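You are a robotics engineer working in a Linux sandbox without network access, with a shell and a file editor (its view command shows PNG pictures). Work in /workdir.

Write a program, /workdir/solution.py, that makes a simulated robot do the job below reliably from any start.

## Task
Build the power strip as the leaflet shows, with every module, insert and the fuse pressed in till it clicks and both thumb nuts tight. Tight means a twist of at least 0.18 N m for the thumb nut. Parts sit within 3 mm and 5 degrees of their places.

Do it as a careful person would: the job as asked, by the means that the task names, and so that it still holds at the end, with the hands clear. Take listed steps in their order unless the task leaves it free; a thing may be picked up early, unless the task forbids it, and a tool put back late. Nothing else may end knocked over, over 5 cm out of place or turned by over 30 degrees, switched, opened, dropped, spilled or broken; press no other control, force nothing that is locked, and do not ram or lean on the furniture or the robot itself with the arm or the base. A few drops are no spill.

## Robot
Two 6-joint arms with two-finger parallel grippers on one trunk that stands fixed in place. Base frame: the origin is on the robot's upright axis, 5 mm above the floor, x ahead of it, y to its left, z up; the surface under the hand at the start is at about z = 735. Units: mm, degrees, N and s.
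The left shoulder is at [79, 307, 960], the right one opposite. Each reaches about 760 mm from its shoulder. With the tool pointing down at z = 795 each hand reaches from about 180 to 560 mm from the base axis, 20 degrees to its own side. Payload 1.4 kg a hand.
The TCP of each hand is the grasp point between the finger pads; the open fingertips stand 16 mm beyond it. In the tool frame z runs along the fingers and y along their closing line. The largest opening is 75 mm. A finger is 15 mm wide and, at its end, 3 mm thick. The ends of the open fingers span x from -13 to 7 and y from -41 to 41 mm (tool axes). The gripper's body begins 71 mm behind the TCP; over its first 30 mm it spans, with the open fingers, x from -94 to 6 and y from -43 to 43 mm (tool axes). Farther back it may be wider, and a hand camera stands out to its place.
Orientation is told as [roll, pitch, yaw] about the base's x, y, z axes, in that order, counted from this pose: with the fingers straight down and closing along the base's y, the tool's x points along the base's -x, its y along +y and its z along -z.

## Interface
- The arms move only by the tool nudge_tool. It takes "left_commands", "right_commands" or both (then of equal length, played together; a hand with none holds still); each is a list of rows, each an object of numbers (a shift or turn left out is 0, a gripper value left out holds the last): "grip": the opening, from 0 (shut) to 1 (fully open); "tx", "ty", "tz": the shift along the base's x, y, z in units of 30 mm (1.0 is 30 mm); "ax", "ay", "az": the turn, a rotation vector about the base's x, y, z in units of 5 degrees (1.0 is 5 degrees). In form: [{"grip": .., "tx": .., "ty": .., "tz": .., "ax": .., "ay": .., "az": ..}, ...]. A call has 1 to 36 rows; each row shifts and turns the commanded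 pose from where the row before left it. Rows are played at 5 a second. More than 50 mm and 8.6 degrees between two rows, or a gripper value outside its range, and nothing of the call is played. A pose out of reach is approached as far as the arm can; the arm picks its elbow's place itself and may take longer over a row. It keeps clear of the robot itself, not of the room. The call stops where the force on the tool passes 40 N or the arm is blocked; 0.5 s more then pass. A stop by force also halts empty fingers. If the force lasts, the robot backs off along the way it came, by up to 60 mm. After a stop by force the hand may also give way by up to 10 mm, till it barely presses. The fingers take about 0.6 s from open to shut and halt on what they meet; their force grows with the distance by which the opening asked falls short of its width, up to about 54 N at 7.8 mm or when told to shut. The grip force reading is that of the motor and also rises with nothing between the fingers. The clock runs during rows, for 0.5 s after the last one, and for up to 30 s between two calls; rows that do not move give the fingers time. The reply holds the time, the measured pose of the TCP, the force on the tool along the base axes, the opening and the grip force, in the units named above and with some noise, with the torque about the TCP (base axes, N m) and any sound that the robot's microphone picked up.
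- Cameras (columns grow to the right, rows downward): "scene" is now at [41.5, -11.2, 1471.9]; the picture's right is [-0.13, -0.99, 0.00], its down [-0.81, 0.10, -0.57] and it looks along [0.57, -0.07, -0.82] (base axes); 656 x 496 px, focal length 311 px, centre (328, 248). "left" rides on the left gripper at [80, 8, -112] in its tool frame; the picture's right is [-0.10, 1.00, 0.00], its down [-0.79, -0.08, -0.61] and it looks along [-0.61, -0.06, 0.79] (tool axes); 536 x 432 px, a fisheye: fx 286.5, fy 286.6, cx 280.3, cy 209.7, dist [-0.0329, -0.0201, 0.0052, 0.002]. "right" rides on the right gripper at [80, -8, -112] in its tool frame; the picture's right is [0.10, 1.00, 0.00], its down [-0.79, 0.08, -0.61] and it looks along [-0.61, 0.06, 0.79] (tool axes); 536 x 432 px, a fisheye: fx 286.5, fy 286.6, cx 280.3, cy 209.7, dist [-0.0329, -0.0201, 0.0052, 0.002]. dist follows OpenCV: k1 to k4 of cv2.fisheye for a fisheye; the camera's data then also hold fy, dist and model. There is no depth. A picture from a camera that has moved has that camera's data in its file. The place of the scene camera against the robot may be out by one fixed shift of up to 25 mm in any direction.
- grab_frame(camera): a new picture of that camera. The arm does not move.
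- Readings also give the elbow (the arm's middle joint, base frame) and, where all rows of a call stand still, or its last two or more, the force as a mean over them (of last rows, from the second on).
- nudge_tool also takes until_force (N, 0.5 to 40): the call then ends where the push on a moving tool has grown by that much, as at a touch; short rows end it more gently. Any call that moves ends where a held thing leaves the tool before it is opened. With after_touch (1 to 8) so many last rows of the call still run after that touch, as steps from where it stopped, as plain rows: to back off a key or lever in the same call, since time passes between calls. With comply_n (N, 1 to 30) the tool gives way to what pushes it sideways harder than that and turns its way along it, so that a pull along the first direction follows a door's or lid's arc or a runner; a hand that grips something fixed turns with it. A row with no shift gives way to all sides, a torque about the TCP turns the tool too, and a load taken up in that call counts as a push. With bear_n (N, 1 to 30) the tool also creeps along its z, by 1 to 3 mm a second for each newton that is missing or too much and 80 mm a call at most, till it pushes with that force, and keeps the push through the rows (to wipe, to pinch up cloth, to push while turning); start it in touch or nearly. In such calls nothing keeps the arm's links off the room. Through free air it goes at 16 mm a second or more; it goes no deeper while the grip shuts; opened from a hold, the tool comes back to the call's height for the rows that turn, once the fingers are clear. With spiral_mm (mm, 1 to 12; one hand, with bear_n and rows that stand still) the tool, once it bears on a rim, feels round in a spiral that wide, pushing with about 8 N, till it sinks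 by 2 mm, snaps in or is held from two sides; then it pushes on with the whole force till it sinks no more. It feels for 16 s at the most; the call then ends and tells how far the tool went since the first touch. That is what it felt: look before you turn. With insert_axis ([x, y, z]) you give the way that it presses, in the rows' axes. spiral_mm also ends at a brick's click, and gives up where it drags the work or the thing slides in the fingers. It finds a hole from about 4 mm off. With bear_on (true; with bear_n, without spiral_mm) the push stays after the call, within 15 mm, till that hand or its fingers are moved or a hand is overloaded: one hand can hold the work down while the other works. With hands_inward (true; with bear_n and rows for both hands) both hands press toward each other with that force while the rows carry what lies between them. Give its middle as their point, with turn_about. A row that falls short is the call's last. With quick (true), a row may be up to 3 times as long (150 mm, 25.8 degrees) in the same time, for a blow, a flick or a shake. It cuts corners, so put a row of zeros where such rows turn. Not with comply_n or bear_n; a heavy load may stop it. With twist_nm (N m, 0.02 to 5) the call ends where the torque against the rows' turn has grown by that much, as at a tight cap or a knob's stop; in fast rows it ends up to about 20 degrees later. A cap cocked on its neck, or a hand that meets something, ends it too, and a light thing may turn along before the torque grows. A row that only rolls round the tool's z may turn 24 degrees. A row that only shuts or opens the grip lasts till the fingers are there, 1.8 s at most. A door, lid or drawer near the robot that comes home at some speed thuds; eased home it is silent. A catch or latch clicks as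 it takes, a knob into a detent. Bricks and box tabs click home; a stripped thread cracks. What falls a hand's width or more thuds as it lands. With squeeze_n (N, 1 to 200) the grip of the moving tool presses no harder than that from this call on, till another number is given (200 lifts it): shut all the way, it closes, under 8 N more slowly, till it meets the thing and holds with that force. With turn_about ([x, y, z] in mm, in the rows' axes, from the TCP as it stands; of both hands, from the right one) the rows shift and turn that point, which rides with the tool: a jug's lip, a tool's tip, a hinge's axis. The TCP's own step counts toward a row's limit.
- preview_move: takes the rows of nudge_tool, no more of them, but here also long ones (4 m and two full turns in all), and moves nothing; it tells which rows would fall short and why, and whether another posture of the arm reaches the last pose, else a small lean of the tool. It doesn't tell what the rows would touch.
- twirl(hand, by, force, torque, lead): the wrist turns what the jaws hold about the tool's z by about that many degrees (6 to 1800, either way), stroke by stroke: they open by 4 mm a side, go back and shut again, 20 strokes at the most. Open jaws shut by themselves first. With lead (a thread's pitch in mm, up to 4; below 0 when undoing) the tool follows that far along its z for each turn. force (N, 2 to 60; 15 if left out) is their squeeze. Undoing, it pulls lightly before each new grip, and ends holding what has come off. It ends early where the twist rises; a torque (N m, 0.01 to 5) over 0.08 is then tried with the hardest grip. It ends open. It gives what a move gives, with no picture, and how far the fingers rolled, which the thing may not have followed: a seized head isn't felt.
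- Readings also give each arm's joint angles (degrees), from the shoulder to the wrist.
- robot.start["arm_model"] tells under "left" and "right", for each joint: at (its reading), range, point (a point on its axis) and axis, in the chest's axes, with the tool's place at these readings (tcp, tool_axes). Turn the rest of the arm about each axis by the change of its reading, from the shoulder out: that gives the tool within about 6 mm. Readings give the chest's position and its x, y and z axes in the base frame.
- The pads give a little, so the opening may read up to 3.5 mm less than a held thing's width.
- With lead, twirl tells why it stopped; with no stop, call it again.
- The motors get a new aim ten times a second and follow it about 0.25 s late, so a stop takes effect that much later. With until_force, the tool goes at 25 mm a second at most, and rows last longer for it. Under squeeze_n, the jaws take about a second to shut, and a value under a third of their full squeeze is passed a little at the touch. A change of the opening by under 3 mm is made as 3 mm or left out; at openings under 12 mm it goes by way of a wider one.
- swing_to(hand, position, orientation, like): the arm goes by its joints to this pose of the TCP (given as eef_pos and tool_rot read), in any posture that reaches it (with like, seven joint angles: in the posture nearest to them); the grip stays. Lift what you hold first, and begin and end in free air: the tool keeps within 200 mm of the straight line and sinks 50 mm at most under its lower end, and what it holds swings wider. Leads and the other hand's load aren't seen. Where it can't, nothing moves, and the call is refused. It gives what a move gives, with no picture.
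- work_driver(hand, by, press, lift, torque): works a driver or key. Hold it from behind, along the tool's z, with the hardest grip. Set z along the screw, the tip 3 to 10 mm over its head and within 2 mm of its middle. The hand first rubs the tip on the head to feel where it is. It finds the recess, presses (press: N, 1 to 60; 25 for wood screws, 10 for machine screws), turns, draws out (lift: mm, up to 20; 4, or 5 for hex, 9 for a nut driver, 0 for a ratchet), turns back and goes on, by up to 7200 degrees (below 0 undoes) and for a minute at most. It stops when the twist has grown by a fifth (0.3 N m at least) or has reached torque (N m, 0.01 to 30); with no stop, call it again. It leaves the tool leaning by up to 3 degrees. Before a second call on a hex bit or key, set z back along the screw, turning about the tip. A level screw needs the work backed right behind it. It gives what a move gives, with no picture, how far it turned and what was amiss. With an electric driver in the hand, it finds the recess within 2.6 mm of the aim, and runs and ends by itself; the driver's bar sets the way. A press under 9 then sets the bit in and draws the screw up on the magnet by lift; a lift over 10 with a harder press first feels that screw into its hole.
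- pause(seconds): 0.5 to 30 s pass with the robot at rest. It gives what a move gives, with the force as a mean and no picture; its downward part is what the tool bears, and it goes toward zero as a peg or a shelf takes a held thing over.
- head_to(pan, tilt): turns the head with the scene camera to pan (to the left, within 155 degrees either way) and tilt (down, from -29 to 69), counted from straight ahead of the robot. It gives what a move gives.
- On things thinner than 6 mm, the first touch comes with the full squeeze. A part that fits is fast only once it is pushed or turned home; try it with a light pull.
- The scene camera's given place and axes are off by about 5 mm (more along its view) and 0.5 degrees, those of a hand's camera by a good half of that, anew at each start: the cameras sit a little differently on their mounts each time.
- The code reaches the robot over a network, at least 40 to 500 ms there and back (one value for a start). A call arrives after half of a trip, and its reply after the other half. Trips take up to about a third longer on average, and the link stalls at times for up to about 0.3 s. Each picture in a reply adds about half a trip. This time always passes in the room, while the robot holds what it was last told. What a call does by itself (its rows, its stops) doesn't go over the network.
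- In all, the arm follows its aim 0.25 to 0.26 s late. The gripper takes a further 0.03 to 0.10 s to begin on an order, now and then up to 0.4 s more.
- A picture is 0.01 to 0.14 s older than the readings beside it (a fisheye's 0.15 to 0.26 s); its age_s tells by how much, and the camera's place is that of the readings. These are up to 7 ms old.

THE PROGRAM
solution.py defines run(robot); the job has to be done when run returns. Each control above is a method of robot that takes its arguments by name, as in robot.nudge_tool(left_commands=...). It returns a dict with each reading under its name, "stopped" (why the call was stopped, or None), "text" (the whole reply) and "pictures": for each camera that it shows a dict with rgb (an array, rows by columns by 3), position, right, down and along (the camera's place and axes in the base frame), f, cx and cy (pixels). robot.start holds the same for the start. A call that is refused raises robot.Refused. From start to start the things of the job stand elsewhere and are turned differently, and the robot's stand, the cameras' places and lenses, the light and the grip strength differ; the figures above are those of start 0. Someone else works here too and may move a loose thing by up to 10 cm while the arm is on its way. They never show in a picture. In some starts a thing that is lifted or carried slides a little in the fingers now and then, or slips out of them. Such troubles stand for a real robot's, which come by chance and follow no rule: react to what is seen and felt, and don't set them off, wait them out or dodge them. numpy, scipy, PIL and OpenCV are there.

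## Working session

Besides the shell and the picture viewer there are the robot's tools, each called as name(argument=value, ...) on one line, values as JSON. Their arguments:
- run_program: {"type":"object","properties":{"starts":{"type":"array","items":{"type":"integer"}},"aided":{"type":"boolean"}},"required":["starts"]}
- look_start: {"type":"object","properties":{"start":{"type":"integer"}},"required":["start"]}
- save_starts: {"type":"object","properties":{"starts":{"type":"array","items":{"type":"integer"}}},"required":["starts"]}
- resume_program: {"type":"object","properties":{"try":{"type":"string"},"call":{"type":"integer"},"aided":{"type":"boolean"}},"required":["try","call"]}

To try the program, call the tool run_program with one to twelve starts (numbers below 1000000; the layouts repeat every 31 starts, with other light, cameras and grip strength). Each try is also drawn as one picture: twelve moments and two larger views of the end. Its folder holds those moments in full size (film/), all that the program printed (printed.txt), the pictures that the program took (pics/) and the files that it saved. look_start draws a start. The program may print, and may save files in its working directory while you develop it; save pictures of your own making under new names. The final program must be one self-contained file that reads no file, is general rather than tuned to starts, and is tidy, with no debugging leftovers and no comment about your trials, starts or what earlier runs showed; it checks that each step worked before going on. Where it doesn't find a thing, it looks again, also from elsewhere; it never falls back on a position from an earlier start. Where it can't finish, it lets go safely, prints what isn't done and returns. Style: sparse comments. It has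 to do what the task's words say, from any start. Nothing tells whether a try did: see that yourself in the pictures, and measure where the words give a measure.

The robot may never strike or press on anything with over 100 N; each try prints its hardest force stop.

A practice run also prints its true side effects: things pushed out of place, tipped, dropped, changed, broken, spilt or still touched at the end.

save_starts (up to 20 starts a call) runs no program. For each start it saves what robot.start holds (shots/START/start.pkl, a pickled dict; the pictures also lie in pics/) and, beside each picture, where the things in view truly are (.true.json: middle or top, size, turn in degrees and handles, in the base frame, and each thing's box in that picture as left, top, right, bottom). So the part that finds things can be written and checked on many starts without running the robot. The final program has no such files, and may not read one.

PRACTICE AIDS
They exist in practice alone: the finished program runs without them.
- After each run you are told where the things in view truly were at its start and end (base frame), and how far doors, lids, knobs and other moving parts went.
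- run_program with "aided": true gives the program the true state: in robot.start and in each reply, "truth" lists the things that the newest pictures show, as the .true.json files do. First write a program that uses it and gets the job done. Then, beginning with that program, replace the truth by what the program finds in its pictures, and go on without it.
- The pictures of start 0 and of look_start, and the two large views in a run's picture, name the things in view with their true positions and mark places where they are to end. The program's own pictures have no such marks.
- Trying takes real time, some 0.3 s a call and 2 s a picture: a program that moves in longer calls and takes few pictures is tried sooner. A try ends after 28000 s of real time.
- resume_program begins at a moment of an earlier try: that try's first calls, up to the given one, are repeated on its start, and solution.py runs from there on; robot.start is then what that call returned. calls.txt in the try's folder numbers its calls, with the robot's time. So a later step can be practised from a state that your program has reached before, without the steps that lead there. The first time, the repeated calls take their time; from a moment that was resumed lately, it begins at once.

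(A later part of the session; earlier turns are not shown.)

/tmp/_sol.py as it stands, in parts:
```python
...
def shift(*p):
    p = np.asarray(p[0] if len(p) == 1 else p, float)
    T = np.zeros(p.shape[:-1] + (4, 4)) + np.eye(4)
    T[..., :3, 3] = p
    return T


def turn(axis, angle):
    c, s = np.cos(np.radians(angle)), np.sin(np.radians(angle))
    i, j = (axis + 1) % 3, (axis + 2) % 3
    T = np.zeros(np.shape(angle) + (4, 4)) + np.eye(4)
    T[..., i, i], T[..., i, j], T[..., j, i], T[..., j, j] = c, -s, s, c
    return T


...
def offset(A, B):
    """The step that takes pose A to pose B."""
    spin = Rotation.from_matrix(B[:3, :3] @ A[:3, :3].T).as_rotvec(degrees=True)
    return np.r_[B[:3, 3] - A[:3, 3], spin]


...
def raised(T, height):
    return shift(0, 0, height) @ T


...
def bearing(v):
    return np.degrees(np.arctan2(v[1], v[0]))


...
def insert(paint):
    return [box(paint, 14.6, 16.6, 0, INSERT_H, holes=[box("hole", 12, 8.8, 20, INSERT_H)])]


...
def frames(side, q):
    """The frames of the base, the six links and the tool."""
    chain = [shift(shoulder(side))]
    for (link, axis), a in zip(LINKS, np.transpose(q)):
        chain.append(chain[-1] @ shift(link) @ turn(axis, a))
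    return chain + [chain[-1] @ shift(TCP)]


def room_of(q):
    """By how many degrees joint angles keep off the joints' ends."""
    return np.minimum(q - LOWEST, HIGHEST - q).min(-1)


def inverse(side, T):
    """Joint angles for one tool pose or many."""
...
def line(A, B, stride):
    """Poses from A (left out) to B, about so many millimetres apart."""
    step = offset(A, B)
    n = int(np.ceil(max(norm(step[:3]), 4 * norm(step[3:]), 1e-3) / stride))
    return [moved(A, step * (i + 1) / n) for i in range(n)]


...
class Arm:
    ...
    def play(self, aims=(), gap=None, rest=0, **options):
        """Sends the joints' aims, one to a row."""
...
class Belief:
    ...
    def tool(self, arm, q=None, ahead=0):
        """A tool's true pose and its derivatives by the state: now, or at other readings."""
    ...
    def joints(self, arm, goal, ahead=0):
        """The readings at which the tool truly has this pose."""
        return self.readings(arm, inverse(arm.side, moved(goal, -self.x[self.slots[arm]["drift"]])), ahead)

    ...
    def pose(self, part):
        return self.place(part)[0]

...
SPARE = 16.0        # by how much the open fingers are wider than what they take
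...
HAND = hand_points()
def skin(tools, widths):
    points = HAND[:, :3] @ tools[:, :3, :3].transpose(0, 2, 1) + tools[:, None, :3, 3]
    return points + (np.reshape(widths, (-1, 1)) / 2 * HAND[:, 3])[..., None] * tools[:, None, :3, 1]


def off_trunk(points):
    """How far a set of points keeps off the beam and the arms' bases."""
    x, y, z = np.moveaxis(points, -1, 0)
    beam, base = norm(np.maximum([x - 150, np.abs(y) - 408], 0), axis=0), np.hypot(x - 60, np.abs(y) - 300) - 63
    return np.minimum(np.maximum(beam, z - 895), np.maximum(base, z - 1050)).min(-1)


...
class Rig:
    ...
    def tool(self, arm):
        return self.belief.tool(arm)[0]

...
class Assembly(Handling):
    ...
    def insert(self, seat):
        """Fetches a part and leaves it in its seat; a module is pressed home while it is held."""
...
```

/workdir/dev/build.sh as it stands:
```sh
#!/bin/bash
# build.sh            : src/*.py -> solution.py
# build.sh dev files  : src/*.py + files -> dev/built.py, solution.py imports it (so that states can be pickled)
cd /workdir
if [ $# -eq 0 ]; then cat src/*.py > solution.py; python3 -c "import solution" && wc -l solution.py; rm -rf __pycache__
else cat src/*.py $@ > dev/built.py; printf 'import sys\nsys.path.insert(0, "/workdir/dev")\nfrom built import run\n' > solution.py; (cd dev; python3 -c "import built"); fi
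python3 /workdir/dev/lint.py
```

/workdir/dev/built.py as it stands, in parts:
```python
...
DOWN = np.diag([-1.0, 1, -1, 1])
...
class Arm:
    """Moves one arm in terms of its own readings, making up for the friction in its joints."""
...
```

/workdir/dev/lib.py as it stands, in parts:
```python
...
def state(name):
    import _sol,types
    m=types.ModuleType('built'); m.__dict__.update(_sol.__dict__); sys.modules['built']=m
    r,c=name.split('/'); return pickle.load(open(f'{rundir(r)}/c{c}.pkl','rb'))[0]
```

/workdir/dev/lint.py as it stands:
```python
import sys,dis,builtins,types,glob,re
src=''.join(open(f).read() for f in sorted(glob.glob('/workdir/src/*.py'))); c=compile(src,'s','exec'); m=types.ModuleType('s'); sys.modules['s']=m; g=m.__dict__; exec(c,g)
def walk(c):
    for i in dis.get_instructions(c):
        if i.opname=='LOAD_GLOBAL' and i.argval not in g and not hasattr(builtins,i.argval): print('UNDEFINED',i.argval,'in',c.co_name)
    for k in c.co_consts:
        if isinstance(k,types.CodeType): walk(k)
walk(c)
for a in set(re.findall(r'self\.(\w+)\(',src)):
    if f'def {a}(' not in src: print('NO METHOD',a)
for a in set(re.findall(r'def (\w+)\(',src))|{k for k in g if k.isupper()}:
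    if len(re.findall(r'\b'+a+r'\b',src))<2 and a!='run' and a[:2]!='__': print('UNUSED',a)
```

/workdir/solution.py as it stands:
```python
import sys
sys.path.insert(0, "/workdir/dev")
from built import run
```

```bash
cd /workdir && cat dev/harness.py dev/lib.py dev/lg.py dev/mv.py dev/ov.py dev/ed.py; cat runs/053_start26/printed.txt | tail -20
```

```text
# ======================= dev harness
import pickle, time, traceback, os, sys
np.set_printoptions(precision=2,suppress=True,linewidth=200)
KIND={'module channel':'channel','strip cover':'cover','charger module':'charger','thumb nut':'nut','fuse carrier':'fuse'}
LOGF=None; VIEWS=[]; TRUTH=[]
def fmt(x):
    if isinstance(x,(np.ndarray,list,tuple)): return '['+' '.join(fmt(v) for v in x)+']'
    if isinstance(x,(float,np.floating)): return '%.1f'%x
    if isinstance(x,Part): return x.kind
    if isinstance(x,Arm): return x.name
    return str(x)
def log(*a):
    global LOGF
    LOGF=LOGF or open('log.txt','w'); print(*map(fmt,a),file=LOGF,flush=True)
class Proxy:
    def __init__(s,r,n=0): s.r=r; s.n=n; s.start=r.start; s.Refused=r.Refused; s.c=s.t=s.cs=0
    def __getattr__(s,k):
        def f(**kw):
            if time.time()-T0>LIMIT: raise RuntimeError('time limit')
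            s.n+=1; c=time.process_time()-s.c; out=getattr(s.r,k)(**kw); s.c=time.process_time()
            rows=len(kw.get('left_commands',kw.get('right_commands',[]))); dt=out.get('t',s.t)-s.t; s.cs+=c
            if 't' in out:
                if s.t and dt-s.cs>rows/5+3.5: log('   !call',s.n,'slow',dt,'rows',rows,'cpu',s.cs)
                s.t=out['t']; s.cs=0
            if out.get('truth'): TRUTH[:]=out['truth']
            x={k:v for k,v in out.items() if v and not k.startswith(('left_','right_','chest','head','left joints','right joints')) and k not in('t','text','truth','pictures','stops so far') and not k.startswith('stopped in')}
            if x: log('   !call',s.n,k,x)
            return out
        return f
def flush_view():
    if VIEWS:
        pickle.dump(MOVES,open('moves.pkl','wb'))
        n,pic,view,ms,gap=VIEWS.pop(); os.makedirs('v',exist_ok=True)
        pickle.dump(dict(pic={**pic,'rgb':cv2.imencode('.png',np.asarray(pic['rgb']))[1]},ms=ms,gap=gap),open(f'v/{n}.pkl','wb'))
_measure=Belief.measure
def measure(self,view,part,*a,**k):
    self.orient(view); P0=inv(view.pose)@self.pose(part); f=_measure(self,view,part,*a,**k)
    if f.expected and VIEWS and VIEWS[0][2] is view:
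        self.orient(view); VIEWS[0][3].append((part.kind,self.pose(part),self.scale,view.pose,view.arm and self.tool(view.arm)[0],[(p.kind,self.pose(p)) for p in self.parts if p is not part]))
        log('     see',VIEWS[0][0],part.kind,'%.2f'%f.share,int(f.count),fmt(offset(P0,inv(view.pose)@self.pose(part))[:3]),'' if f.good else 'BAD')
    return f
Belief.measure=measure
_vinit=View.__init__
def vinit(self,picture,arm=None):
    _vinit(self,picture,arm)
    if ROBOT: flush_view(); VIEWS.append((ROBOT.n,{**picture,"arm":arm and (arm.name,arm.q,arm.aim)},self,[],arm and arm.gap))
View.__init__=vinit; ROBOT=None
def traced(cls,name,before=None,after=None):
    if not hasattr(cls,name): return
    f=getattr(cls,name)
    def g(self,*a,**k):
        n=ROBOT.n if ROBOT else 0
        if before and ROBOT: log(ROBOT.n,name,*before(self,*a,**k))
        out=f(self,*a,**k)
        if after and ROBOT: log('  ',ROBOT.n,name,f'({ROBOT.n-n})',*after(self,out,*a,**k))
        return out
    setattr(cls,name,g)
_play=Arm.play; MOVES=[]
def play(self,*a,**k):
    q0=self.q; _play(self,*a,**k); MOVES.append((ROBOT.n,self.side,sys._getframe(2).f_code.co_name if sys._getframe(1).f_code.co_name=='follow' else sys._getframe(1).f_code.co_name,q0,self.q,self.aim,self.reply[self.name+'_force'],self.reply[self.name+'_ft_torque'],self.gap))
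Arm.play=play
def lean(T): return angle(-T[:3,2],UP)*np.sign(-T[2,0] or 1)
traced(Rig,'settle',after=lambda s,o,arm,tool,tol,frame=np.eye(4),*a,**k:[offset(tool@frame,s.tool(arm)@frame)])
traced(Handling,'take',before=lambda s,p,m:[p,m.arm,'at',s.belief.pose(p)[:3,3],'w',m.width,'lean',lean(s.belief.pose(p)@m.grasp),'->',lean(m.target@m.grasp),m.target[:3,3],'final' if m.final else 'stage',m.cost],
   after=lambda s,o,p,m:['gap',m.arm.gap,'inhand',offset(np.eye(4),p.local@m.grasp)])
def truth_near(p):
    if TRUTH: t=min(TRUTH,key=lambda t:norm(np.array(t['centre'])-p)); return {k:v for k,v in t.items() if k!='size'}
def checkpoint(job,name):
    job.robot=None; pickle.dump(MOVES,open('moves.pkl','wb'))
    for a in job.arms: a.robot=None; a.reply={k:v for k,v in a.reply.items() if k not in('pictures','truth')}
    pickle.dump((job,ROBOT.n),open(f'c{ROBOT.n}.pkl','wb')); log('== CHECKPOINT',ROBOT.n,name,'%.0fs'%(time.time()-T0),'cpu %.0f'%time.process_time()); job.robot=ROBOT
    for a in job.arms: a.robot=ROBOT
def begin(robot,cls,state=None):
    global ROBOT,T0
    ROBOT=Proxy(robot); T0=time.time()
    if not state: pickle.dump({**robot.start,'pictures':{k:{**p,'rgb':None} for k,p in robot.start['pictures'].items()}},open('start.pkl','wb')); return cls(ROBOT)
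    state=[s for s in state.split(',') if s.split('/')[0].split('_')[1]==os.getcwd().split('_')[-1]] or [state]
    job,ROBOT.n=pickle.load(open(f'/workdir/runs/{state[0]}.pkl','rb')); job.robot=ROBOT; job.__class__=cls
    for a in job.arms: a.robot=ROBOT
    return job
def rel(job,part,goal): return offset(np.eye(4),inv(goal)@job.belief.pose(part))
traced(Assembly,'lower',after=lambda s,o,seat,p,g,d:[rel(s,p,s.home(seat,g))[:3]])
traced(Assembly,'press',after=lambda s,o,p,g,f,*y:['F%.0f'%f,rel(s,p,g)[:3]])
traced(Assembly,'wring',after=lambda s,o,seat,arm,p:[o,'idle',np.median(seat.twists or 0)*100,'now',arm.twist*100,'turns',seat.turns])
traced(Assembly,'spin',after=lambda s,o,seat,arm,p:[round(arm.twist*100)])
traced(Assembly,'stroke',after=lambda s,o,seat:[o[0],len(o[1])*7.5,lean(o[1][0])])
traced(Handling,'fingertips',after=lambda s,o,*a:[float(o[0]),o[1],lean(o[2])])
traced(Handling,'draw_channel',after=lambda s,o:[o,s.belief.pose(s.channel)[:2,3]] if o else [])
traced(Handling,'lift',after=lambda s,o,p,h:[] if o else ['STUCK'])
traced(Handling,'recover',before=lambda s:[])
traced(Scout,'seek',before=lambda s,k,a:[k])
def tr(job,p):
    c=middle_of(p.kind,job.belief.scale,job.belief.pose(p)); t=truth_near(c)
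    return [t['name'],np.array(t['centre'])-c,t['tilt']] if t else []
traced(Assembly,'admit',after=lambda s,o,seat:[rel(s,seat.part,s.home(seat,s.belief.pose(seat.part)))[2],*tr(s,seat.part)[1:]])
traced(Assembly,'gauge',after=lambda s,o,*a:[float(o)])
_id=Search.identify
def identify(self,kind,lead,rest):
    f=_id(self,kind,lead,rest); c=middle_of(kind,self.belief.scale,f.pose); t=truth_near(c)
    if ROBOT: print(ROBOT.n,kind,'%.2f %.2f %.2f n%d rest%.0f'%(lead[3],f.share,f.colour,f.expected,angle(rest[2,:3],UP)),fmt(c),t and (t['name'],round(norm(np.array(t['centre'])-c))),file=open('ident.txt','a'))
    return f
Search.identify=identify
_tinit=Trouble.__init__
def tinit(self,*a): _tinit(self,*a); log('TROUBLE',ROBOT.n,*a)
Trouble.__init__=tinit
def survey(job):
    job.survey(); B=job.belief; log('survey table',B.table,'scale',B.scale*1000,'missing',[k for k,n in KIT.items() if len(job.known(k))<n]); job.overview()
    for p in B.parts[2:]:
        t=tr(job,p)
        if t and (norm(t[1])>12 or p.kind.split()[-1][:4] not in t[0]): log('  ??',p,B.pose(p)[:3,3],*t)
    checkpoint(job,'survey')
def whole(robot,state=None,upto=15):
    job=begin(robot,Assembly,state)
    try:
        if not state: survey(job)
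        for seat in job.seats[:upto]:
            if not seat.done: job.persist(job.install,seat,ATTEMPTS); checkpoint(job,seat.kind)
        if upto>14: job.persist(job.tighten,job.seats[-2],ATTEMPTS)
    except Exception: log(traceback.format_exc())
    global LIMIT; LIMIT+=600
    try: checkpoint(job,'end'); job.withdraw()
    except Exception: log(traceback.format_exc())
    flush_view(); log('END',ROBOT.n,'%.0fs'%(time.time()-T0),'undone',[s.kind for s in job.seats[:upto] if not s.done])
ATTEMPTS=7; LIMIT=5000
import glob,pickle,sys,time
def load(upto='z'):
    src=''.join(open(f).read() for f in sorted(glob.glob('/workdir/src/*.py')) if f.split('/')[-1][0]<=upto)
    import os; t='/tmp/_sol%d'%os.getpid(); open(t,'w').write(src); os.replace(t,'/tmp/_sol.py'); sys.path.insert(0,'/tmp')
load()
from _sol import *
np.set_printoptions(precision=2,suppress=True,linewidth=160)
def overlay(view,bodies,others=(),z=2,crop=None,text=''):
    im=cv2.resize((255*(view.rgb/255.)**0.7).astype('uint8'),None,fx=z,fy=z,interpolation=cv2.INTER_CUBIC)
    U=[]
    for b in bodies:
        o=Outline(view,b,[x for x in bodies if x is not b]+list(others))
        if len(o.points)==0: continue
        uv,ac,gap,cl=o.match(view,b.pose,2); U.append(uv)
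        for p,g,c in zip(uv,gap/o.slack*.9,cl):
            cv2.circle(im,tuple(np.round(((p+.5)*z-.5)*16).astype(int)),14,(0,255,0) if c>.3 and abs(g)<.9 else (255,0,0),-1,cv2.LINE_AA,4)
    if isinstance(crop,int):
        c=(U[0].min(0)+U[0].max(0))/2 if U else view.centre; h,w=view.rgb.shape[:2]
        x0=int(np.clip(c[0]-crop/2,0,w-crop));y0=int(np.clip(c[1]-crop/2,0,h-crop)); crop=(x0,y0,x0+crop,y0+crop)
    if crop: im=im[int(crop[1]*z):int(crop[1]*z)+int((crop[3]-crop[1])*z),int(crop[0]*z):int(crop[0]*z)+int((crop[2]-crop[0])*z)]
    if view.dist is not None: im=im[::-1,::-1]
    im=im.copy(); cv2.putText(im,text,(3,14),0,.45,(255,255,0),1)
    return im
def mont(ims,cols,out='/tmp/a.png'):
    h=max(i.shape[0] for i in ims);w=max(i.shape[1] for i in ims)
    ims=[np.pad(i,((0,h-i.shape[0]),(0,w-i.shape[1]),(0,0))) for i in ims]
    while len(ims)%cols: ims.append(ims[0]*0)
    cv2.imwrite(out,np.vstack([np.hstack(ims[i:i+cols]) for i in range(0,len(ims),cols)])[...,::-1])
def toolpose(l,h):
    T=shift(l[h+'_eef_pos']); T[:3,:3]=Rotation.from_euler('xyz',l[h+'_tool_rot'],degrees=True).as_matrix()@np.diag([-1.,1,-1]); return T
def oldlog(n):
    L=pickle.load(open(glob.glob(f'/workdir/runs/{n:03d}_*/log.pkl')[0],'rb')); return L[0] if isinstance(L,tuple) else L
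def rundir(r): r=str(r); return glob.glob(f'/workdir/runs/{int(r.split("_")[0]):03d}_start{r.split("_")[1] if "_" in r else "*"}')[0]
def getview(d,n,arms):
    D=pickle.load(open(f'{d}/v/{n}.pkl','rb')); D['pic']['rgb']=cv2.imdecode(D['pic']['rgb'],1); a=None
    if D['pic']['arm']: nm,q,aim=D['pic']['arm']; a=arms[nm=='right']; a.q,a.aim,a.gap=q,aim,D['gap']
    return View(D['pic'],a),D
def views(d): return sorted(int(f.split('/')[-1][:-4]) for f in glob.glob(d+'/v/*.pkl'))
def fresh(d):
    class R: start=pickle.load(open(d+'/start.pkl','rb'))
    return Rig(R)
def logview(run,n,arms=None):
    D=pickle.load(open(f'{rundir(run)}/v/{n}.pkl','rb')); D['pic']['rgb']=cv2.imdecode(D['pic']['rgb'],1); v=View(D['pic']); bs=[]
    if D['ms']:
        k,P,S,v.pose,tool,others=D['ms'][-1]; v.screens=[Body(finger_solids(D['gap']),tool)] if D['gap'] is not None else []; v.tool=tool
        for k,P in [(k,P)]+others:
            if k in SHAPES: bs.append(Body(SHAPES[k],P,1 if k in UNSCALED else S)); bs[-1].kind=k
    return v,bs
def state(name):
    import _sol,types
    m=types.ModuleType('built'); m.__dict__.update(_sol.__dict__); sys.modules['built']=m
    r,c=name.split('/'); return pickle.load(open(f'{rundir(r)}/c{c}.pkl','rb'))[0]
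# lg.py RUN[_S] [from [to]] : compact log (env V=1: with all views)
import sys,glob,re,os
r=sys.argv[1]; d=glob.glob(f'/workdir/runs/{int(r.split("_")[0]):03d}_start{r.split("_")[1] if "_" in r else "*"}')[0]
lo,hi=(list(map(int,sys.argv[2:4]))+[0,10**9][len(sys.argv[2:4]):]); n=0; out=''; V=os.environ.get('V')
for l in open(d+'/log.txt'):
    l=l.strip(); m=re.match(r'(?:see |== CHECKPOINT |!call |TROUBLE )?(\d+) ',l); n=int(m[1]) if m else n
    if not lo<=n<=hi or re.match(r'[~^]+$',l) or re.search(r"\{'stops so far': '[^']*'\}",l): continue
    if re.search(r'(draw_channel|lift) \(\d+\)$',l): continue
    if l.startswith('see'):
        if 'fingers' in l: continue
        m=re.search(r'(\S+) (\d+) \[(.*)\]',l)
        if not V and 'BAD' not in l and float(m[1])>.74 and max(abs(float(x)) for x in m[3].split())<2.5: continue
        l=re.sub(r'see (\d+) (\w\w\w)[a-z ]*',r'@\1 \2 ',l); l=re.sub(r' \[(-?0\.[0-3] ?){3}\]','',l)
    l=re.sub(r'^\d+ settle \((\d)\) \[(\S+ \S+ \S+) .*',r's\1[\2]',l); l=re.sub(r'^(\d+) lower \(\d+\) ',r'\1L',l); l=re.sub(r'^\d+ press \(\d+\) (F\d+) ',r'\1',l)
    l=re.sub(r'^\d+ spin \(\d+\) ','t',l); l=re.sub(r'^s0\[.*','',l)
    l=re.sub(r"!call \d+ nudge_tool \{'heard': '(\w+)'.*",r'*\1*',l); l=re.sub(r'^\d+ take \(\d+\) (gap \S+) inhand \[(\S+) \S+ (\S+) \S+ (\S+).*',r'\1 [\2 \3 \4]',l)
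    if l.startswith('!call') and 'stopped' in l: continue
    l=re.sub(r'(; the commanded| \(the readings| cpu \d).*','',l).replace(' module','').replace('CHECKPOINT ','')
    l=l.replace('-0.0','0').replace(' 0.0',' 0').replace('[0.0','[0'); l=re.sub(r'(?<![\d])0\.','.',l); l=re.sub(r'(\d\d\d)\.\d',r'\1',l); l=re.sub(r'(\d)\.0\b',r'\1',l)
    out+=('\n' if ' take ' in l and 'at [' in l or l.startswith(('==','File','Trace','TROUBLE')) else ' ')+l[:260]
print(out)
import sys; sys.path.insert(0,'/workdir/dev')
from lib import *
M=pickle.load(open(rundir(sys.argv[1])+'/moves.pkl','rb'))
for n,side,fn,q0,q,aim,F,T,gap in M:
    if int(sys.argv[2])<=n<=int(sys.argv[3]): print(n,fn[:6],np.round(q,1),'lag',np.round(aim-q,2),np.round(F).astype(int),*([T,gap] if len(sys.argv)>4 else []))
# ov.py RUN_S z x0,y0,x1,y1|- call[r] ... 
import sys; sys.path.insert(0,'/workdir/dev')
from lib import *
ims=[]; z=float(sys.argv[2]); c=None if sys.argv[3]=='-' else tuple(map(int,sys.argv[3].split(',')))
for n in sys.argv[4:]:
    r=sys.argv[1]
    if '/' in n: r,n=n.split('/')
    v,bs=logview(r,int(n.rstrip('r'))); ims.append(overlay(v,[] if n[-1]=='r' else bs,z=z,crop=c,text=n))
mont(ims,max(1,min(len(ims),1650//ims[0].shape[1])))
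def edit(p,*pairs):
    p='/workdir/'+p; s=open(p).read()
    for a,b in zip(pairs[::2],pairs[1::2]):
        if isinstance(a,tuple):
            i=s.index(a[0]); j=s.index(a[1],i) if a[1] else len(s); s=s[:i]+b+s[j:]
        else:
            assert s.count(a)==1,(p,a,s.count(a)); s=s.replace(a,b)
    open(p,'w').write(s)
red module: the red module lies otherwise than planned
blue insert: the blue insert isn't where it should be
blue insert: the left arm stopped short: ["row 8 (row 8: the arm would meet the robot's body; short by 8.0 mm and 2.0 degrees)"]
blue insert: the left arm stopped short: ["row 26 (row 26: the arm would meet the robot's body; short by 14.0 mm and 4.0 degrees)"]
blue insert: the left arm stopped short: ["row 24 (row 24: the arm would meet the robot's body; short by 11.0 mm and 3.0 degrees)"]
blue insert: the left arm stopped short: ["row 32 (row 32: the arm would meet the robot's body; short by 4.0 mm and 1.0 degrees)"]
blue insert: the left arm stopped short: ["row 28 (row 28: the arm would meet the robot's body; short by 6.0 mm and 2.0 degrees)"]
blue insert: the left arm stopped short: ["row 28 (row 28: the arm would meet the robot's body; short by 11.0 mm and 4.0 degrees)"]
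```

```bash
cd /workdir && export OMP_NUM_THREADS=1 && python3 dev/lg.py 053_26 385 460; ls runs/053_start26; ls runs/053_start26/v | sort -n | tr '\n' ' '; sed -n 392,412p runs/053_start26/calls.txt | cut -c1-220
```

```text
 385L[-.4 -.8 11.9] F7[.1 -.9 10.4] F10[-1.3 -.8 9.2] F13[-.1 -1 7.8] *snap* F16[-.5 -1 3.9] 390 admit (0) 0
== 391 fuse 1090s @393 blu .25 13 BAD @393 blu .25 13 BAD
TROUBLE 393 the blue insert isn't where it should be 393 recover 400 seek blue insert 404 fingertips (0) 2.4 left -32 404 fingertips (0) .7 left -24 !call 405 nudge_tool {'left hand out of reach, approached as far as the arm can': "row 8 (row 8: the arm would meet the robot's body; short by 8 mm and 2 degrees)"}
TROUBLE 406 the left arm stopped short: ["row 8 (row 8: the arm would meet the robot's body; short by 8 mm and 2 degrees)"] 406 recover 413 fingertips (0) 2.9 left -24 413 fingertips (0) .7 left -24 !call 414 nudge_tool {'left hand out of reach, approached as far as the arm can': "row 26 (row 26: the arm would meet the robot's body; short by 14 mm and 4 degrees)"}
TROUBLE 415 the left arm stopped short: ["row 26 (row 26: the arm would meet the robot's body; short by 14 mm and 4 degrees)"] 415 recover 422 fingertips (0) 3.6 left -40 422 fingertips (0) .7 left -24 !call 423 nudge_tool {'left hand out of reach, approached as far as the arm can': "row 24 (row 24: the arm would meet the robot's body; short by 11 mm and 3 degrees)"}
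TROUBLE 424 the left arm stopped short: ["row 24 (row 24: the arm would meet the robot's body; short by 11 mm and 3 degrees)"] 424 recover 431 fingertips (0) 3.7 left -48 431 fingertips (0) .7 left -24 !call 432 nudge_tool {'left hand out of reach, approached as far as the arm can': "row 32 (row 32: the arm would meet the robot's body; short by 4 mm and 1 degrees)"}
TROUBLE 433 the left arm stopped short: ["row 32 (row 32: the arm would meet the robot's body; short by 4 mm and 1 degrees)"] 433 recover 440 fingertips (0) 3.9 left -48 440 fingertips (0) .7 left -24 !call 441 nudge_tool {'left hand out of reach, approached as far as the arm can': "row 28 (row 28: the arm would meet the robot's body; short by 6 mm and 2 degrees)"}
TROUBLE 442 the left arm stopped short: ["row 28 (row 28: the arm would meet the robot's body; short by 6 mm and 2 degrees)"] 442 recover 449 fingertips (0) 4.4 left -32 449 fingertips (0) .7 left -24 !call 450 nudge_tool {'left hand out of reach, approached as far as the arm can': "row 28 (row 28: the arm would meet the robot's body; short by 11 mm and 4 degrees)"}
TROUBLE 451 the left arm stopped short: ["row 28 (row 28: the arm would meet the robot's body; short by 11 mm and 4 degrees)"]
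Traceback (most recent call last):
File "/workdir/dev/built.py", line 2330, in whole if not seat.done: job.persist(job.install,seat,ATTEMPTS); checkpoint(job,seat.kind)
File "/workdir/dev/built.py", line 1977, in persist step(seat)
File "/workdir/dev/built.py", line 1989, in install self.insert(seat)
File "/workdir/dev/built.py", line 2056, in insert part, target = self.fetch(seat.kind, goals, MOST_FORCE if else seat.push)
File "/workdir/dev/built.py", line 1812, in fetch self.draw_near(part)
File "/workdir/dev/built.py", line 1880, in draw_near tool = self.approach(part, arm, inv(belief.pose(part)) @ tool, 30)
File "/workdir/dev/built.py", line 1733, in approach self.travel(arm, raised(planned, HOVER), gap=gap, rest=4)
File "/workdir/dev/built.py", line 1440, in travel self.cross(arm, self.belief.joints(arm, tool), **options)
File "/workdir/dev/built.py", line 1467, in cross arm.follow(np.concatenate([[start], np.concatenate(legs)[1:], [goal]]), **options)
File "/workdir/dev/built.py", line 724, in follow self.play(path[1:] + drag(self.side, path[1:]) * np.tanh(25 * len(path) * np.diff(path, axis=0)), **options)
File "/workdir/dev/built.py", line 2273, in play q0=self.q; _play(self,*a,**k); MOVES.append((ROBOT.n,self.side,sys._getframe(2).f_code.co_name if sys._getframe(1).f_code.co_name=='follow' else sys._getframe(1).f_code.co_name,q0,self.q,self.aim,self.reply[self.name+'_force'],self.reply[self.name+'_ft_torque'
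File "/workdir/dev/built.py", line 713, in play raise Trouble(f"the {self.name} arm stopped short: {complaint}") built.Trouble: the left arm stopped short: ["row 28 (row 28: the arm would meet the robot's body; short by 11 mm and 4 degrees)"] 
== 451 end 1286s 451 recover END 458 1293s undone [blue insert yellow insert cover nut nut]
c123.pkl
c146.pkl
c178.pkl
c200.pkl
c250.pkl
c271.pkl
c302.pkl
c338.pkl
c391.pkl
c451.pkl
c92.pkl
calls.txt
film
film.png
ident.txt
log.txt
moves.pkl
pics
printed.txt
solution.py
start.pkl
v
6.pkl 8.pkl 10.pkl 13.pkl 15.pkl 18.pkl 20.pkl 22.pkl 27.pkl 29.pkl 31.pkl 33.pkl 35.pkl 37.pkl 39.pkl 43.pkl 45.pkl 49.pkl 51.pkl 55.pkl 59.pkl 61.pkl 65.pkl 68.pkl 70.pkl 74.pkl 76.pkl 78.pkl 82.pkl 84.pkl 86.pkl 88.pkl 92.pkl 94.pkl 101.pkl 105.pkl 125.pkl 134.pkl 138.pkl 148.pkl 155.pkl 157.pkl 165.pkl 169.pkl 180.pkl 187.pkl 191.pkl 203.pkl 212.pkl 214.pkl 221.pkl 229.pkl 231.pkl 238.pkl 242.pkl 252.pkl 258.pkl 262.pkl 273.pkl 279.pkl 283.pkl 302.pkl 305.pkl 313.pkl 316.pkl 338.pkl 342.pkl 344.pkl 351.pkl 358.pkl 362.pkl 369.pkl 373.pkl 380.pkl 382.pkl 393.pkl 400.pkl 402.pkl 404.pkl 413.pkl 422.pkl 431.pkl 440.pkl 449.pkl 458.pkl 392 919.0 s nudge_tool
393 919.1 s grab_frame
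394 922.4 s nudge_tool
395 923.7 s nudge_tool
396 926.4 s nudge_tool
397 929.0 s nudge_tool
398 929.9 s swing_to
399 931.0 s head_to
400 931.2 s grab_frame
401 935.9 s nudge_tool
402 936.0 s grab_frame
403 945.8 s nudge_tool
404 946.0 s grab_frame
405 962.2 s nudge_tool
406 963.1 s swing_to
407 964.5 s nudge_tool
408 965.9 s nudge_tool
409 968.6 s nudge_tool
410 974.6 s nudge_tool
411 975.4 s swing_to
412 976.5 s head_to
```

```bash
cd /workdir && export OMP_NUM_THREADS=1 && ls runs/053_start26/film | head -20; python3 - <<'E'
import sys; sys.path.insert(0,'/workdir/dev')
from lib import *
job=state('53_26/391'); B=job.belief
for p in B.parts:
    P=B.pose(p); print(p.kind,P[:3,3].round(),P[2,:3].round(2),round(bearing(P[:3,0])),p.carrier and getattr(p.carrier,'kind',''),p.unsure)
print(B.table,B.scale)
E
```

```text
00_0s.png
01_38s.png
02_101s.png
03_153s.png
04_219s.png
05_296s.png
06_461s.png
07_643s.png
08_794s.png
09_931s.png
10_1055s.png
11_1109s.png
channel [386. 288. 735.] [-0.  0.  1.] -75 None False
leaflet [523. 334. 735.] [0.   0.87 0.5 ] -77 None False
cover [287. 250. 735.] [0. 0. 1.] 110 None False
nut [258.  59. 735.] [0. 0. 1.] 0 None False
fuse module [355. 405. 741.] [-0. -0.  1.] -75 channel False
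white module [393. 264. 741.] [ 0. -0.  1.] 105 channel False
red module [380. 311. 741.] [-0.  0.  1.] -75 channel False
end block [430. 129. 741.] [ 0. -0.  1.] 105 channel False
fuse [355. 405. 757.] [0. 0. 1.] 150 channel False
white module [367. 358. 741.] [-0.  0.  1.] -75 channel False
data module [418. 170. 741.] [-0.  0.  1.] -75 channel False
nut [462. 328. 735.] [-0.  0.  1.] 0 None False
end block [343. 446. 741.] [ 0. -0.  1.] 105 channel False
yellow insert [215. 664. 742.] [ 1.  0. -0.] -108 None True
blue insert [181. 247. 742.] [-1.  0.  0.] 99 None True
charger [406. 217. 741.] [-0.  0.  1.] -75 channel False
734.9443323178116 1.0127885086028938
```

```bash
cd /workdir && export OMP_NUM_THREADS=1 && python3 dev/ov.py 53_26 1 - 92 393 400 402 404 458 && V=1 python3 dev/lg.py 053_26 392 405; grep -i insert runs/053_start26/ident.txt | tail -40
```

```text
 @393 cha .92 383 [-1.1 1.1 -.2] @393 blu .25 13 BAD @393 blu .25 13 BAD
TROUBLE 393 the blue insert isn't where it should be 393 recover @400 cha .88 273 [.1 -.4 .1] 400 seek blue insert @402 cha .85 324 [-.4 -.8 -.1] @402 blu 1.00 42 @404 cha .84 449 @404 blu .84 65 [-.1 -.4 -.1] @404 blu 1.00 72 404 fingertips (0) 2.4 left -32 404 fingertips (0) .7 left -24 !call 405 nudge_tool {'left hand out of reach, approached as far as the arm can': "row 8 (row 8: the arm would meet the robot's body; short by 8 mm and 2 degrees)"}
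49 blue insert 0.22 1.00 0.89 n23 rest90 [192.6 259.3 746.7] None
84 blue insert 0.19 0.67 0.63 n8 rest90 [191.5 267.6 747.3] None
86 yellow insert 0.16 1.00 0.84 n45 rest90 [200.9 659.6 746.2] None
88 blue insert 0.20 1.00 0.93 n42 rest90 [191.9 258.2 746.1] None
402 blue insert 0.20 1.00 0.94 n42 rest90 [190.0 258.9 742.4] None
```

View /tmp/a.png

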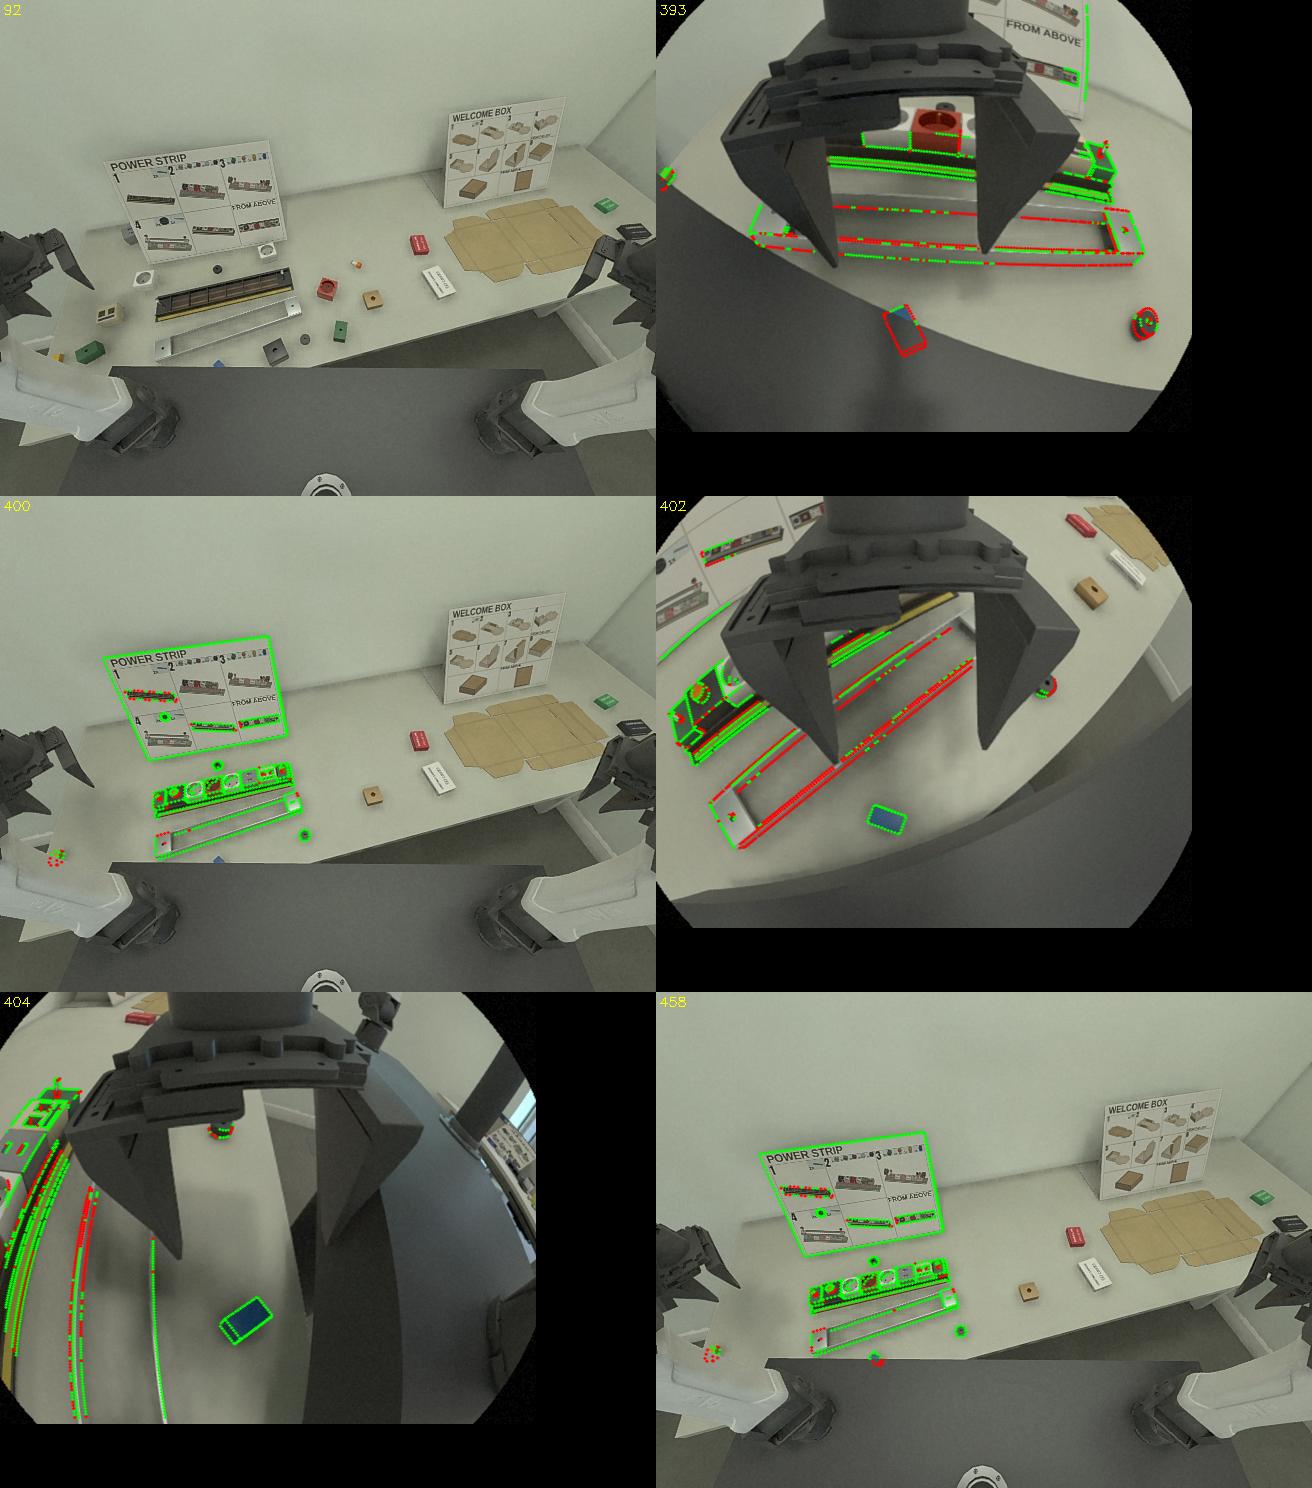

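```bash
cd /workdir && export OMP_NUM_THREADS=1 && cat dev/pv.py | head -40; ls -la dev/*.pkl runs/*/pv* runs/*/*prev* 2>/dev/null | head; python3 - <<'E'
import sys; sys.path.insert(0,'/workdir/dev')
from lib import *
job=state('53_26/451'); B=job.belief; arm=job.arms[0]
print('q',arm.q,arm.pose)
T=frames(1,arm.q)[-1]; S=skin(T[None],np.array([30-SPARE]))[0]
d=off_trunk(S[:,None]); i=np.argsort(d)[:5]; print(d[i],HAND[i],S[i])
print('true',job.tool(arm))
for a,t in job.banned:
    for h in (0,45):
        q=B.joints(a,raised(t,h)); T=frames(1,q)[-1]; S=skin(T[None],np.array([30-SPARE]))[0]; d=off_trunk(S[:,None]); i=d.argmin()
        print(h,q.round(),d[i].round(),HAND[i].round(),S[i].round())
E
```

```text
# pv.py RUN/call/kind ... : crop round the last measured part of that kind, overlay + raw
import sys; sys.path.insert(0,'/workdir/dev')
from lib import *
top=[];bot=[]
for a in sys.argv[1:]:
    r,n,k=a.split('/'); v,bs=logview(r,int(n)); D=pickle.load(open(f'{rundir(r)}/v/{n}.pkl','rb'))
    P=[m[1] for m in D['ms'] if m[0].startswith(k)]
    b=min([b for b in bs if b.kind.startswith(k)],key=lambda b:norm(b.pose[:3,3]-(P[-1][:3,3] if P else v.eye)))
    c=v.project(apply(b.pose,np.mean(b.bounds(),0))); W=190
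    x0,y0=np.clip(c-W/2,0,np.array(v.rgb.shape[1::-1])-W).astype(int); cr=(x0,y0,x0+W,y0+W)
    top.append(overlay(v,[b],[x for x in bs if x is not b],z=1.6,crop=cr,text=a)); bot.append(overlay(v,[],z=1.6,crop=cr))
mont(top+bot,len(top))
-rw-r--r-- 1 agent agent 53656 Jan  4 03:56 dev/obs2.pkl
-rw-r--r-- 1 agent agent 68835 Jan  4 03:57 dev/obs2b.pkl
-rw-r--r-- 1 agent agent 46799 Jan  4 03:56 dev/obs5.pkl
q [-20.72  17.53 135.17  56.76   7.92  74.52] [[  0.06   0.86  -0.5  192.7 ]
 [  1.    -0.04   0.04 270.2 ]
 [  0.02  -0.51  -0.86 814.3 ]
 [  0.     0.     0.     1.  ]]
[19.2  19.58 19.97 20.07 20.55] [[ -6.   -10.5   16.    -1.  ]
 [  0.5  -10.5   16.    -1.  ]
 [  7.   -10.5   16.    -1.  ]
 [ -8.94 -11.04  13.    -1.  ]
 [ -0.97 -11.04  13.    -1.  ]] [[169.2  265.66 809.26]
 [169.58 272.15 809.36]
 [169.97 278.64 809.47]
 [170.07 262.62 812.08]
 [170.55 270.58 812.2 ]]
true [[ -0.01   0.88  -0.48 193.19]
 [  1.    -0.    -0.02 269.6 ]
 [ -0.02  -0.48  -0.88 812.1 ]
 [  0.     0.     0.     1.  ]]
0 [-21.  31. 136.  45.   8.  75.] 10.0 [ -6. -10.  16.  -1.] [160. 268. 756.]
45 [-21.  21. 135.  56.   8.  75.] 10.0 [ -6. -10.  16.  -1.] [160. 268. 801.]
0 [-17.  24. 144.  36.  10.  63.] 7.0 [  7. -10.  16.  -1.] [157. 277. 752.]
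45 [-17.  13. 142.  48.  10.  63.] 7.0 [  7. -10.  16.  -1.] [157. 277. 798.]
0 [-12.  38. 130.  51.  14.  71.] 9.0 [  7. -10.  16.  -1.] [159. 277. 759.]
45 [-12.  29. 130.  61.  14.  71.] 9.0 [  7. -10.  16.  -1.] [159. 277. 804.]
0 [-26.  47. 122.  62.   5.  85.] 15.0 [ -6. -10.  16.  -1.] [165. 271. 763.]
45 [-26.  38. 123.  70.   5.  85.] 15.0 [ -6. -10.  16.  -1.] [165. 271. 808.]
0 [-18.  47. 121.  61.  10.  80.] 14.0 [ -6. -10.  16.  -1.] [164. 268. 762.]
45 [-18.  38. 122.  69.  10.  80.] 14.0 [ -6. -10.  16.  -1.] [164. 268. 807.]
0 [-21.  31. 136.  45.   8.  75.] 10.0 [ -6. -10.  16.  -1.] [160. 268. 756.]
45 [-21.  21. 135.  56.   8.  75.] 10.0 [ -6. -10.  16.  -1.] [160. 268. 801.]
```

```bash
cd /workdir && export OMP_NUM_THREADS=1 && cat > /tmp/e7.py <<'E'
import pickle,re
def run(robot):
    arm=Arm(robot,'left'); rng=np.random.default_rng(0); out=[]
    for gap in (75,30,0):
        arm.play(gap=gap,rest=5)
        rng=np.random.default_rng(0); n=0
        while n<110:
            y,z=rng.uniform(60,420),rng.uniform(745,830)
            R=turn(2,rng.uniform(-180,180))@turn(1,rng.uniform(-50,50))@turn(0,rng.uniform(-30,30))@DOWN
            A,Bp=shift(300,y,z)@R,shift(130,y,z)@R
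            qs=inverse(1,np.array([A]+line(A,shift(160,y,z)@R,20)))
            if room_of(qs).min()<3: continue
            if off_trunk(skin(A[None],np.array([60])))[0]<15: continue
            n+=1
            poses=list(frames(1,np.linspace(arm.aim,inverse(1,raised(A,120)),12))[-1])+[A,Bp]
            rows=[dict(zip(("tx","ty","tz","ax","ay","az"),map(float,offset(a,b)/[30,30,30,5,5,5]))) for a,b in zip(poses,poses[1:])]
            try: t=robot.preview_move(left_commands=rows)['text']
            except robot.Refused as e: t='REFUSED '+str(e)
            out.append((gap,A,t))
            if n<4: print(gap,t[:400])
    pickle.dump(out,open('pv.pkl','wb'))
E
dev/build.sh /tmp/e7.py
```

```text
(no output)
```

run_program(starts=[26], aided=true)

```text
start 26: the program ran to its end; ended at 53 s after 333 calls; force stops 0; side effects: none; picture: runs/054_start26/film.png
truly, at the start (base frame, mm): module channel middle [383.0, 286.0, 763.0], turned -75.0 degrees; end block middle [216.0, 578.0, 750.0], turned 37.0 degrees; end block middle [272.0, -33.0, 750.0], turned -99.0 degrees; strip cover middle [282.0, 248.0, 746.0], turned -70.0 degrees; fuse module middle [219.0, 125.0, 754.0], turned 119.0 degrees; mains module middle [412.0, 514.0, 754.0], turned -79.0 degrees; mains module middle [389.0, 1.0, 754.0], turned -19.0 degrees; mains module middle [509.0, 183.0, 754.0], turned 112.0 degrees; charger module middle [578.0, 621.0, 754.0], turned 124.0 degrees; data module middle [310.0, 570.0, 754.0], turned -68.0 degrees; data insert middle [186.0, 257.0, 743.0], turned 50.0 degrees; data insert middle [198.0, 656.0, 743.0], turned -166.0 degrees; fuse carrier middle [479.0, -84.0, 743.0], turned 4.0 degrees; thumb nut middle [253.0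, 57.0, 743.0], turned -62.0 degrees; thumb nut middle [457.0, 327.0, 743.0], turned 163.0 degrees; fuse block middle [362.0, -123.0, 745.0], turned -75.0 degrees
truly, at the end (base frame, mm): module channel middle [383.0, 286.0, 763.0], turned -75.0 degrees; end block middle [216.0, 578.0, 750.0], turned 37.0 degrees; end block middle [272.0, -33.0, 750.0], turned -99.0 degrees; strip cover middle [282.0, 248.0, 746.0], turned -70.0 degrees; fuse module middle [219.0, 125.0, 754.0], turned 119.0 degrees; mains module middle [412.0, 514.0, 754.0], turned -79.0 degrees; mains module middle [389.0, 1.0, 754.0], turned -19.0 degrees; mains module middle [509.0, 183.0, 754.0], turned 112.0 degrees; charger module middle [578.0, 621.0, 754.0], turned 124.0 degrees; data module middle [310.0, 570.0, 754.0], turned -68.0 degrees; data insert middle [186.0, 257.0, 743.0], turned 50.0 degrees; data insert middle [198.0, 656.0, 743.0], turned -166.0 degrees; fuse carrier middle [479.0, -84.0, 743.0], turned 4.0 degrees; thumb nut middle [253.0, 57.0, 743.0], turned -62.0 degrees; thumb nut middle [457.0, 327.0, 743.0], turned 163.0 degrees; fuse block middle [362.0, -123.0, 745.0], turned -75.0 degrees
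75 left hand would fall short: row 13 (row 13: the arm would meet the robot's body; short by 82.0 mm and 0.0 degrees; no clear posture reaches the last pose from here)
75 left hand would fall short: row 10, 11, 12, 13 (row 10: the arm would meet the other arm; short by 6.0 mm and 1.0 degrees; no clear posture reaches the last pose from here)
75 left hand would fall short: row 10, 11, 12, 13 (row 10: the arm would meet the other arm; short by 9.0 mm and 5.0 degrees; no clear posture reaches the last pose from here)
30 left hand would fall short: row 13 (row 13: the arm would meet the robot's body; short by 62.0 mm and 0.0 degrees; no clear posture reaches the last pose from here)
30 left hand would fall short: row 10, 11, 12, 13 (row 10: the arm would meet the other arm; short by 6.0 mm and 1.0 degrees; no clear posture reaches the last pose from here)
30 left hand would fall short: row 10, 11, 12, 13 (row 10: the arm would meet the other arm; short by 9.0 mm and 5.0 degrees; no clear posture reaches the last pose from here)
0 left hand would fall short: row 13 (row 13: the arm would meet the robot's body; short by 44.0 mm and 0.0 degrees; no clear posture reaches the last pose from here)
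0 left hand would fall short: row 10, 11, 12, 13 (row 10: the arm would meet the other arm; short by 6.0 mm and 1.0 degrees; no clear posture reaches the last pose from here)
0 left hand would fall short: row 10, 11, 12, 13 (row 10: the arm would meet the other arm; short by 9.0 mm and 5.0 degrees; no clear posture reaches the last pose from here)
```

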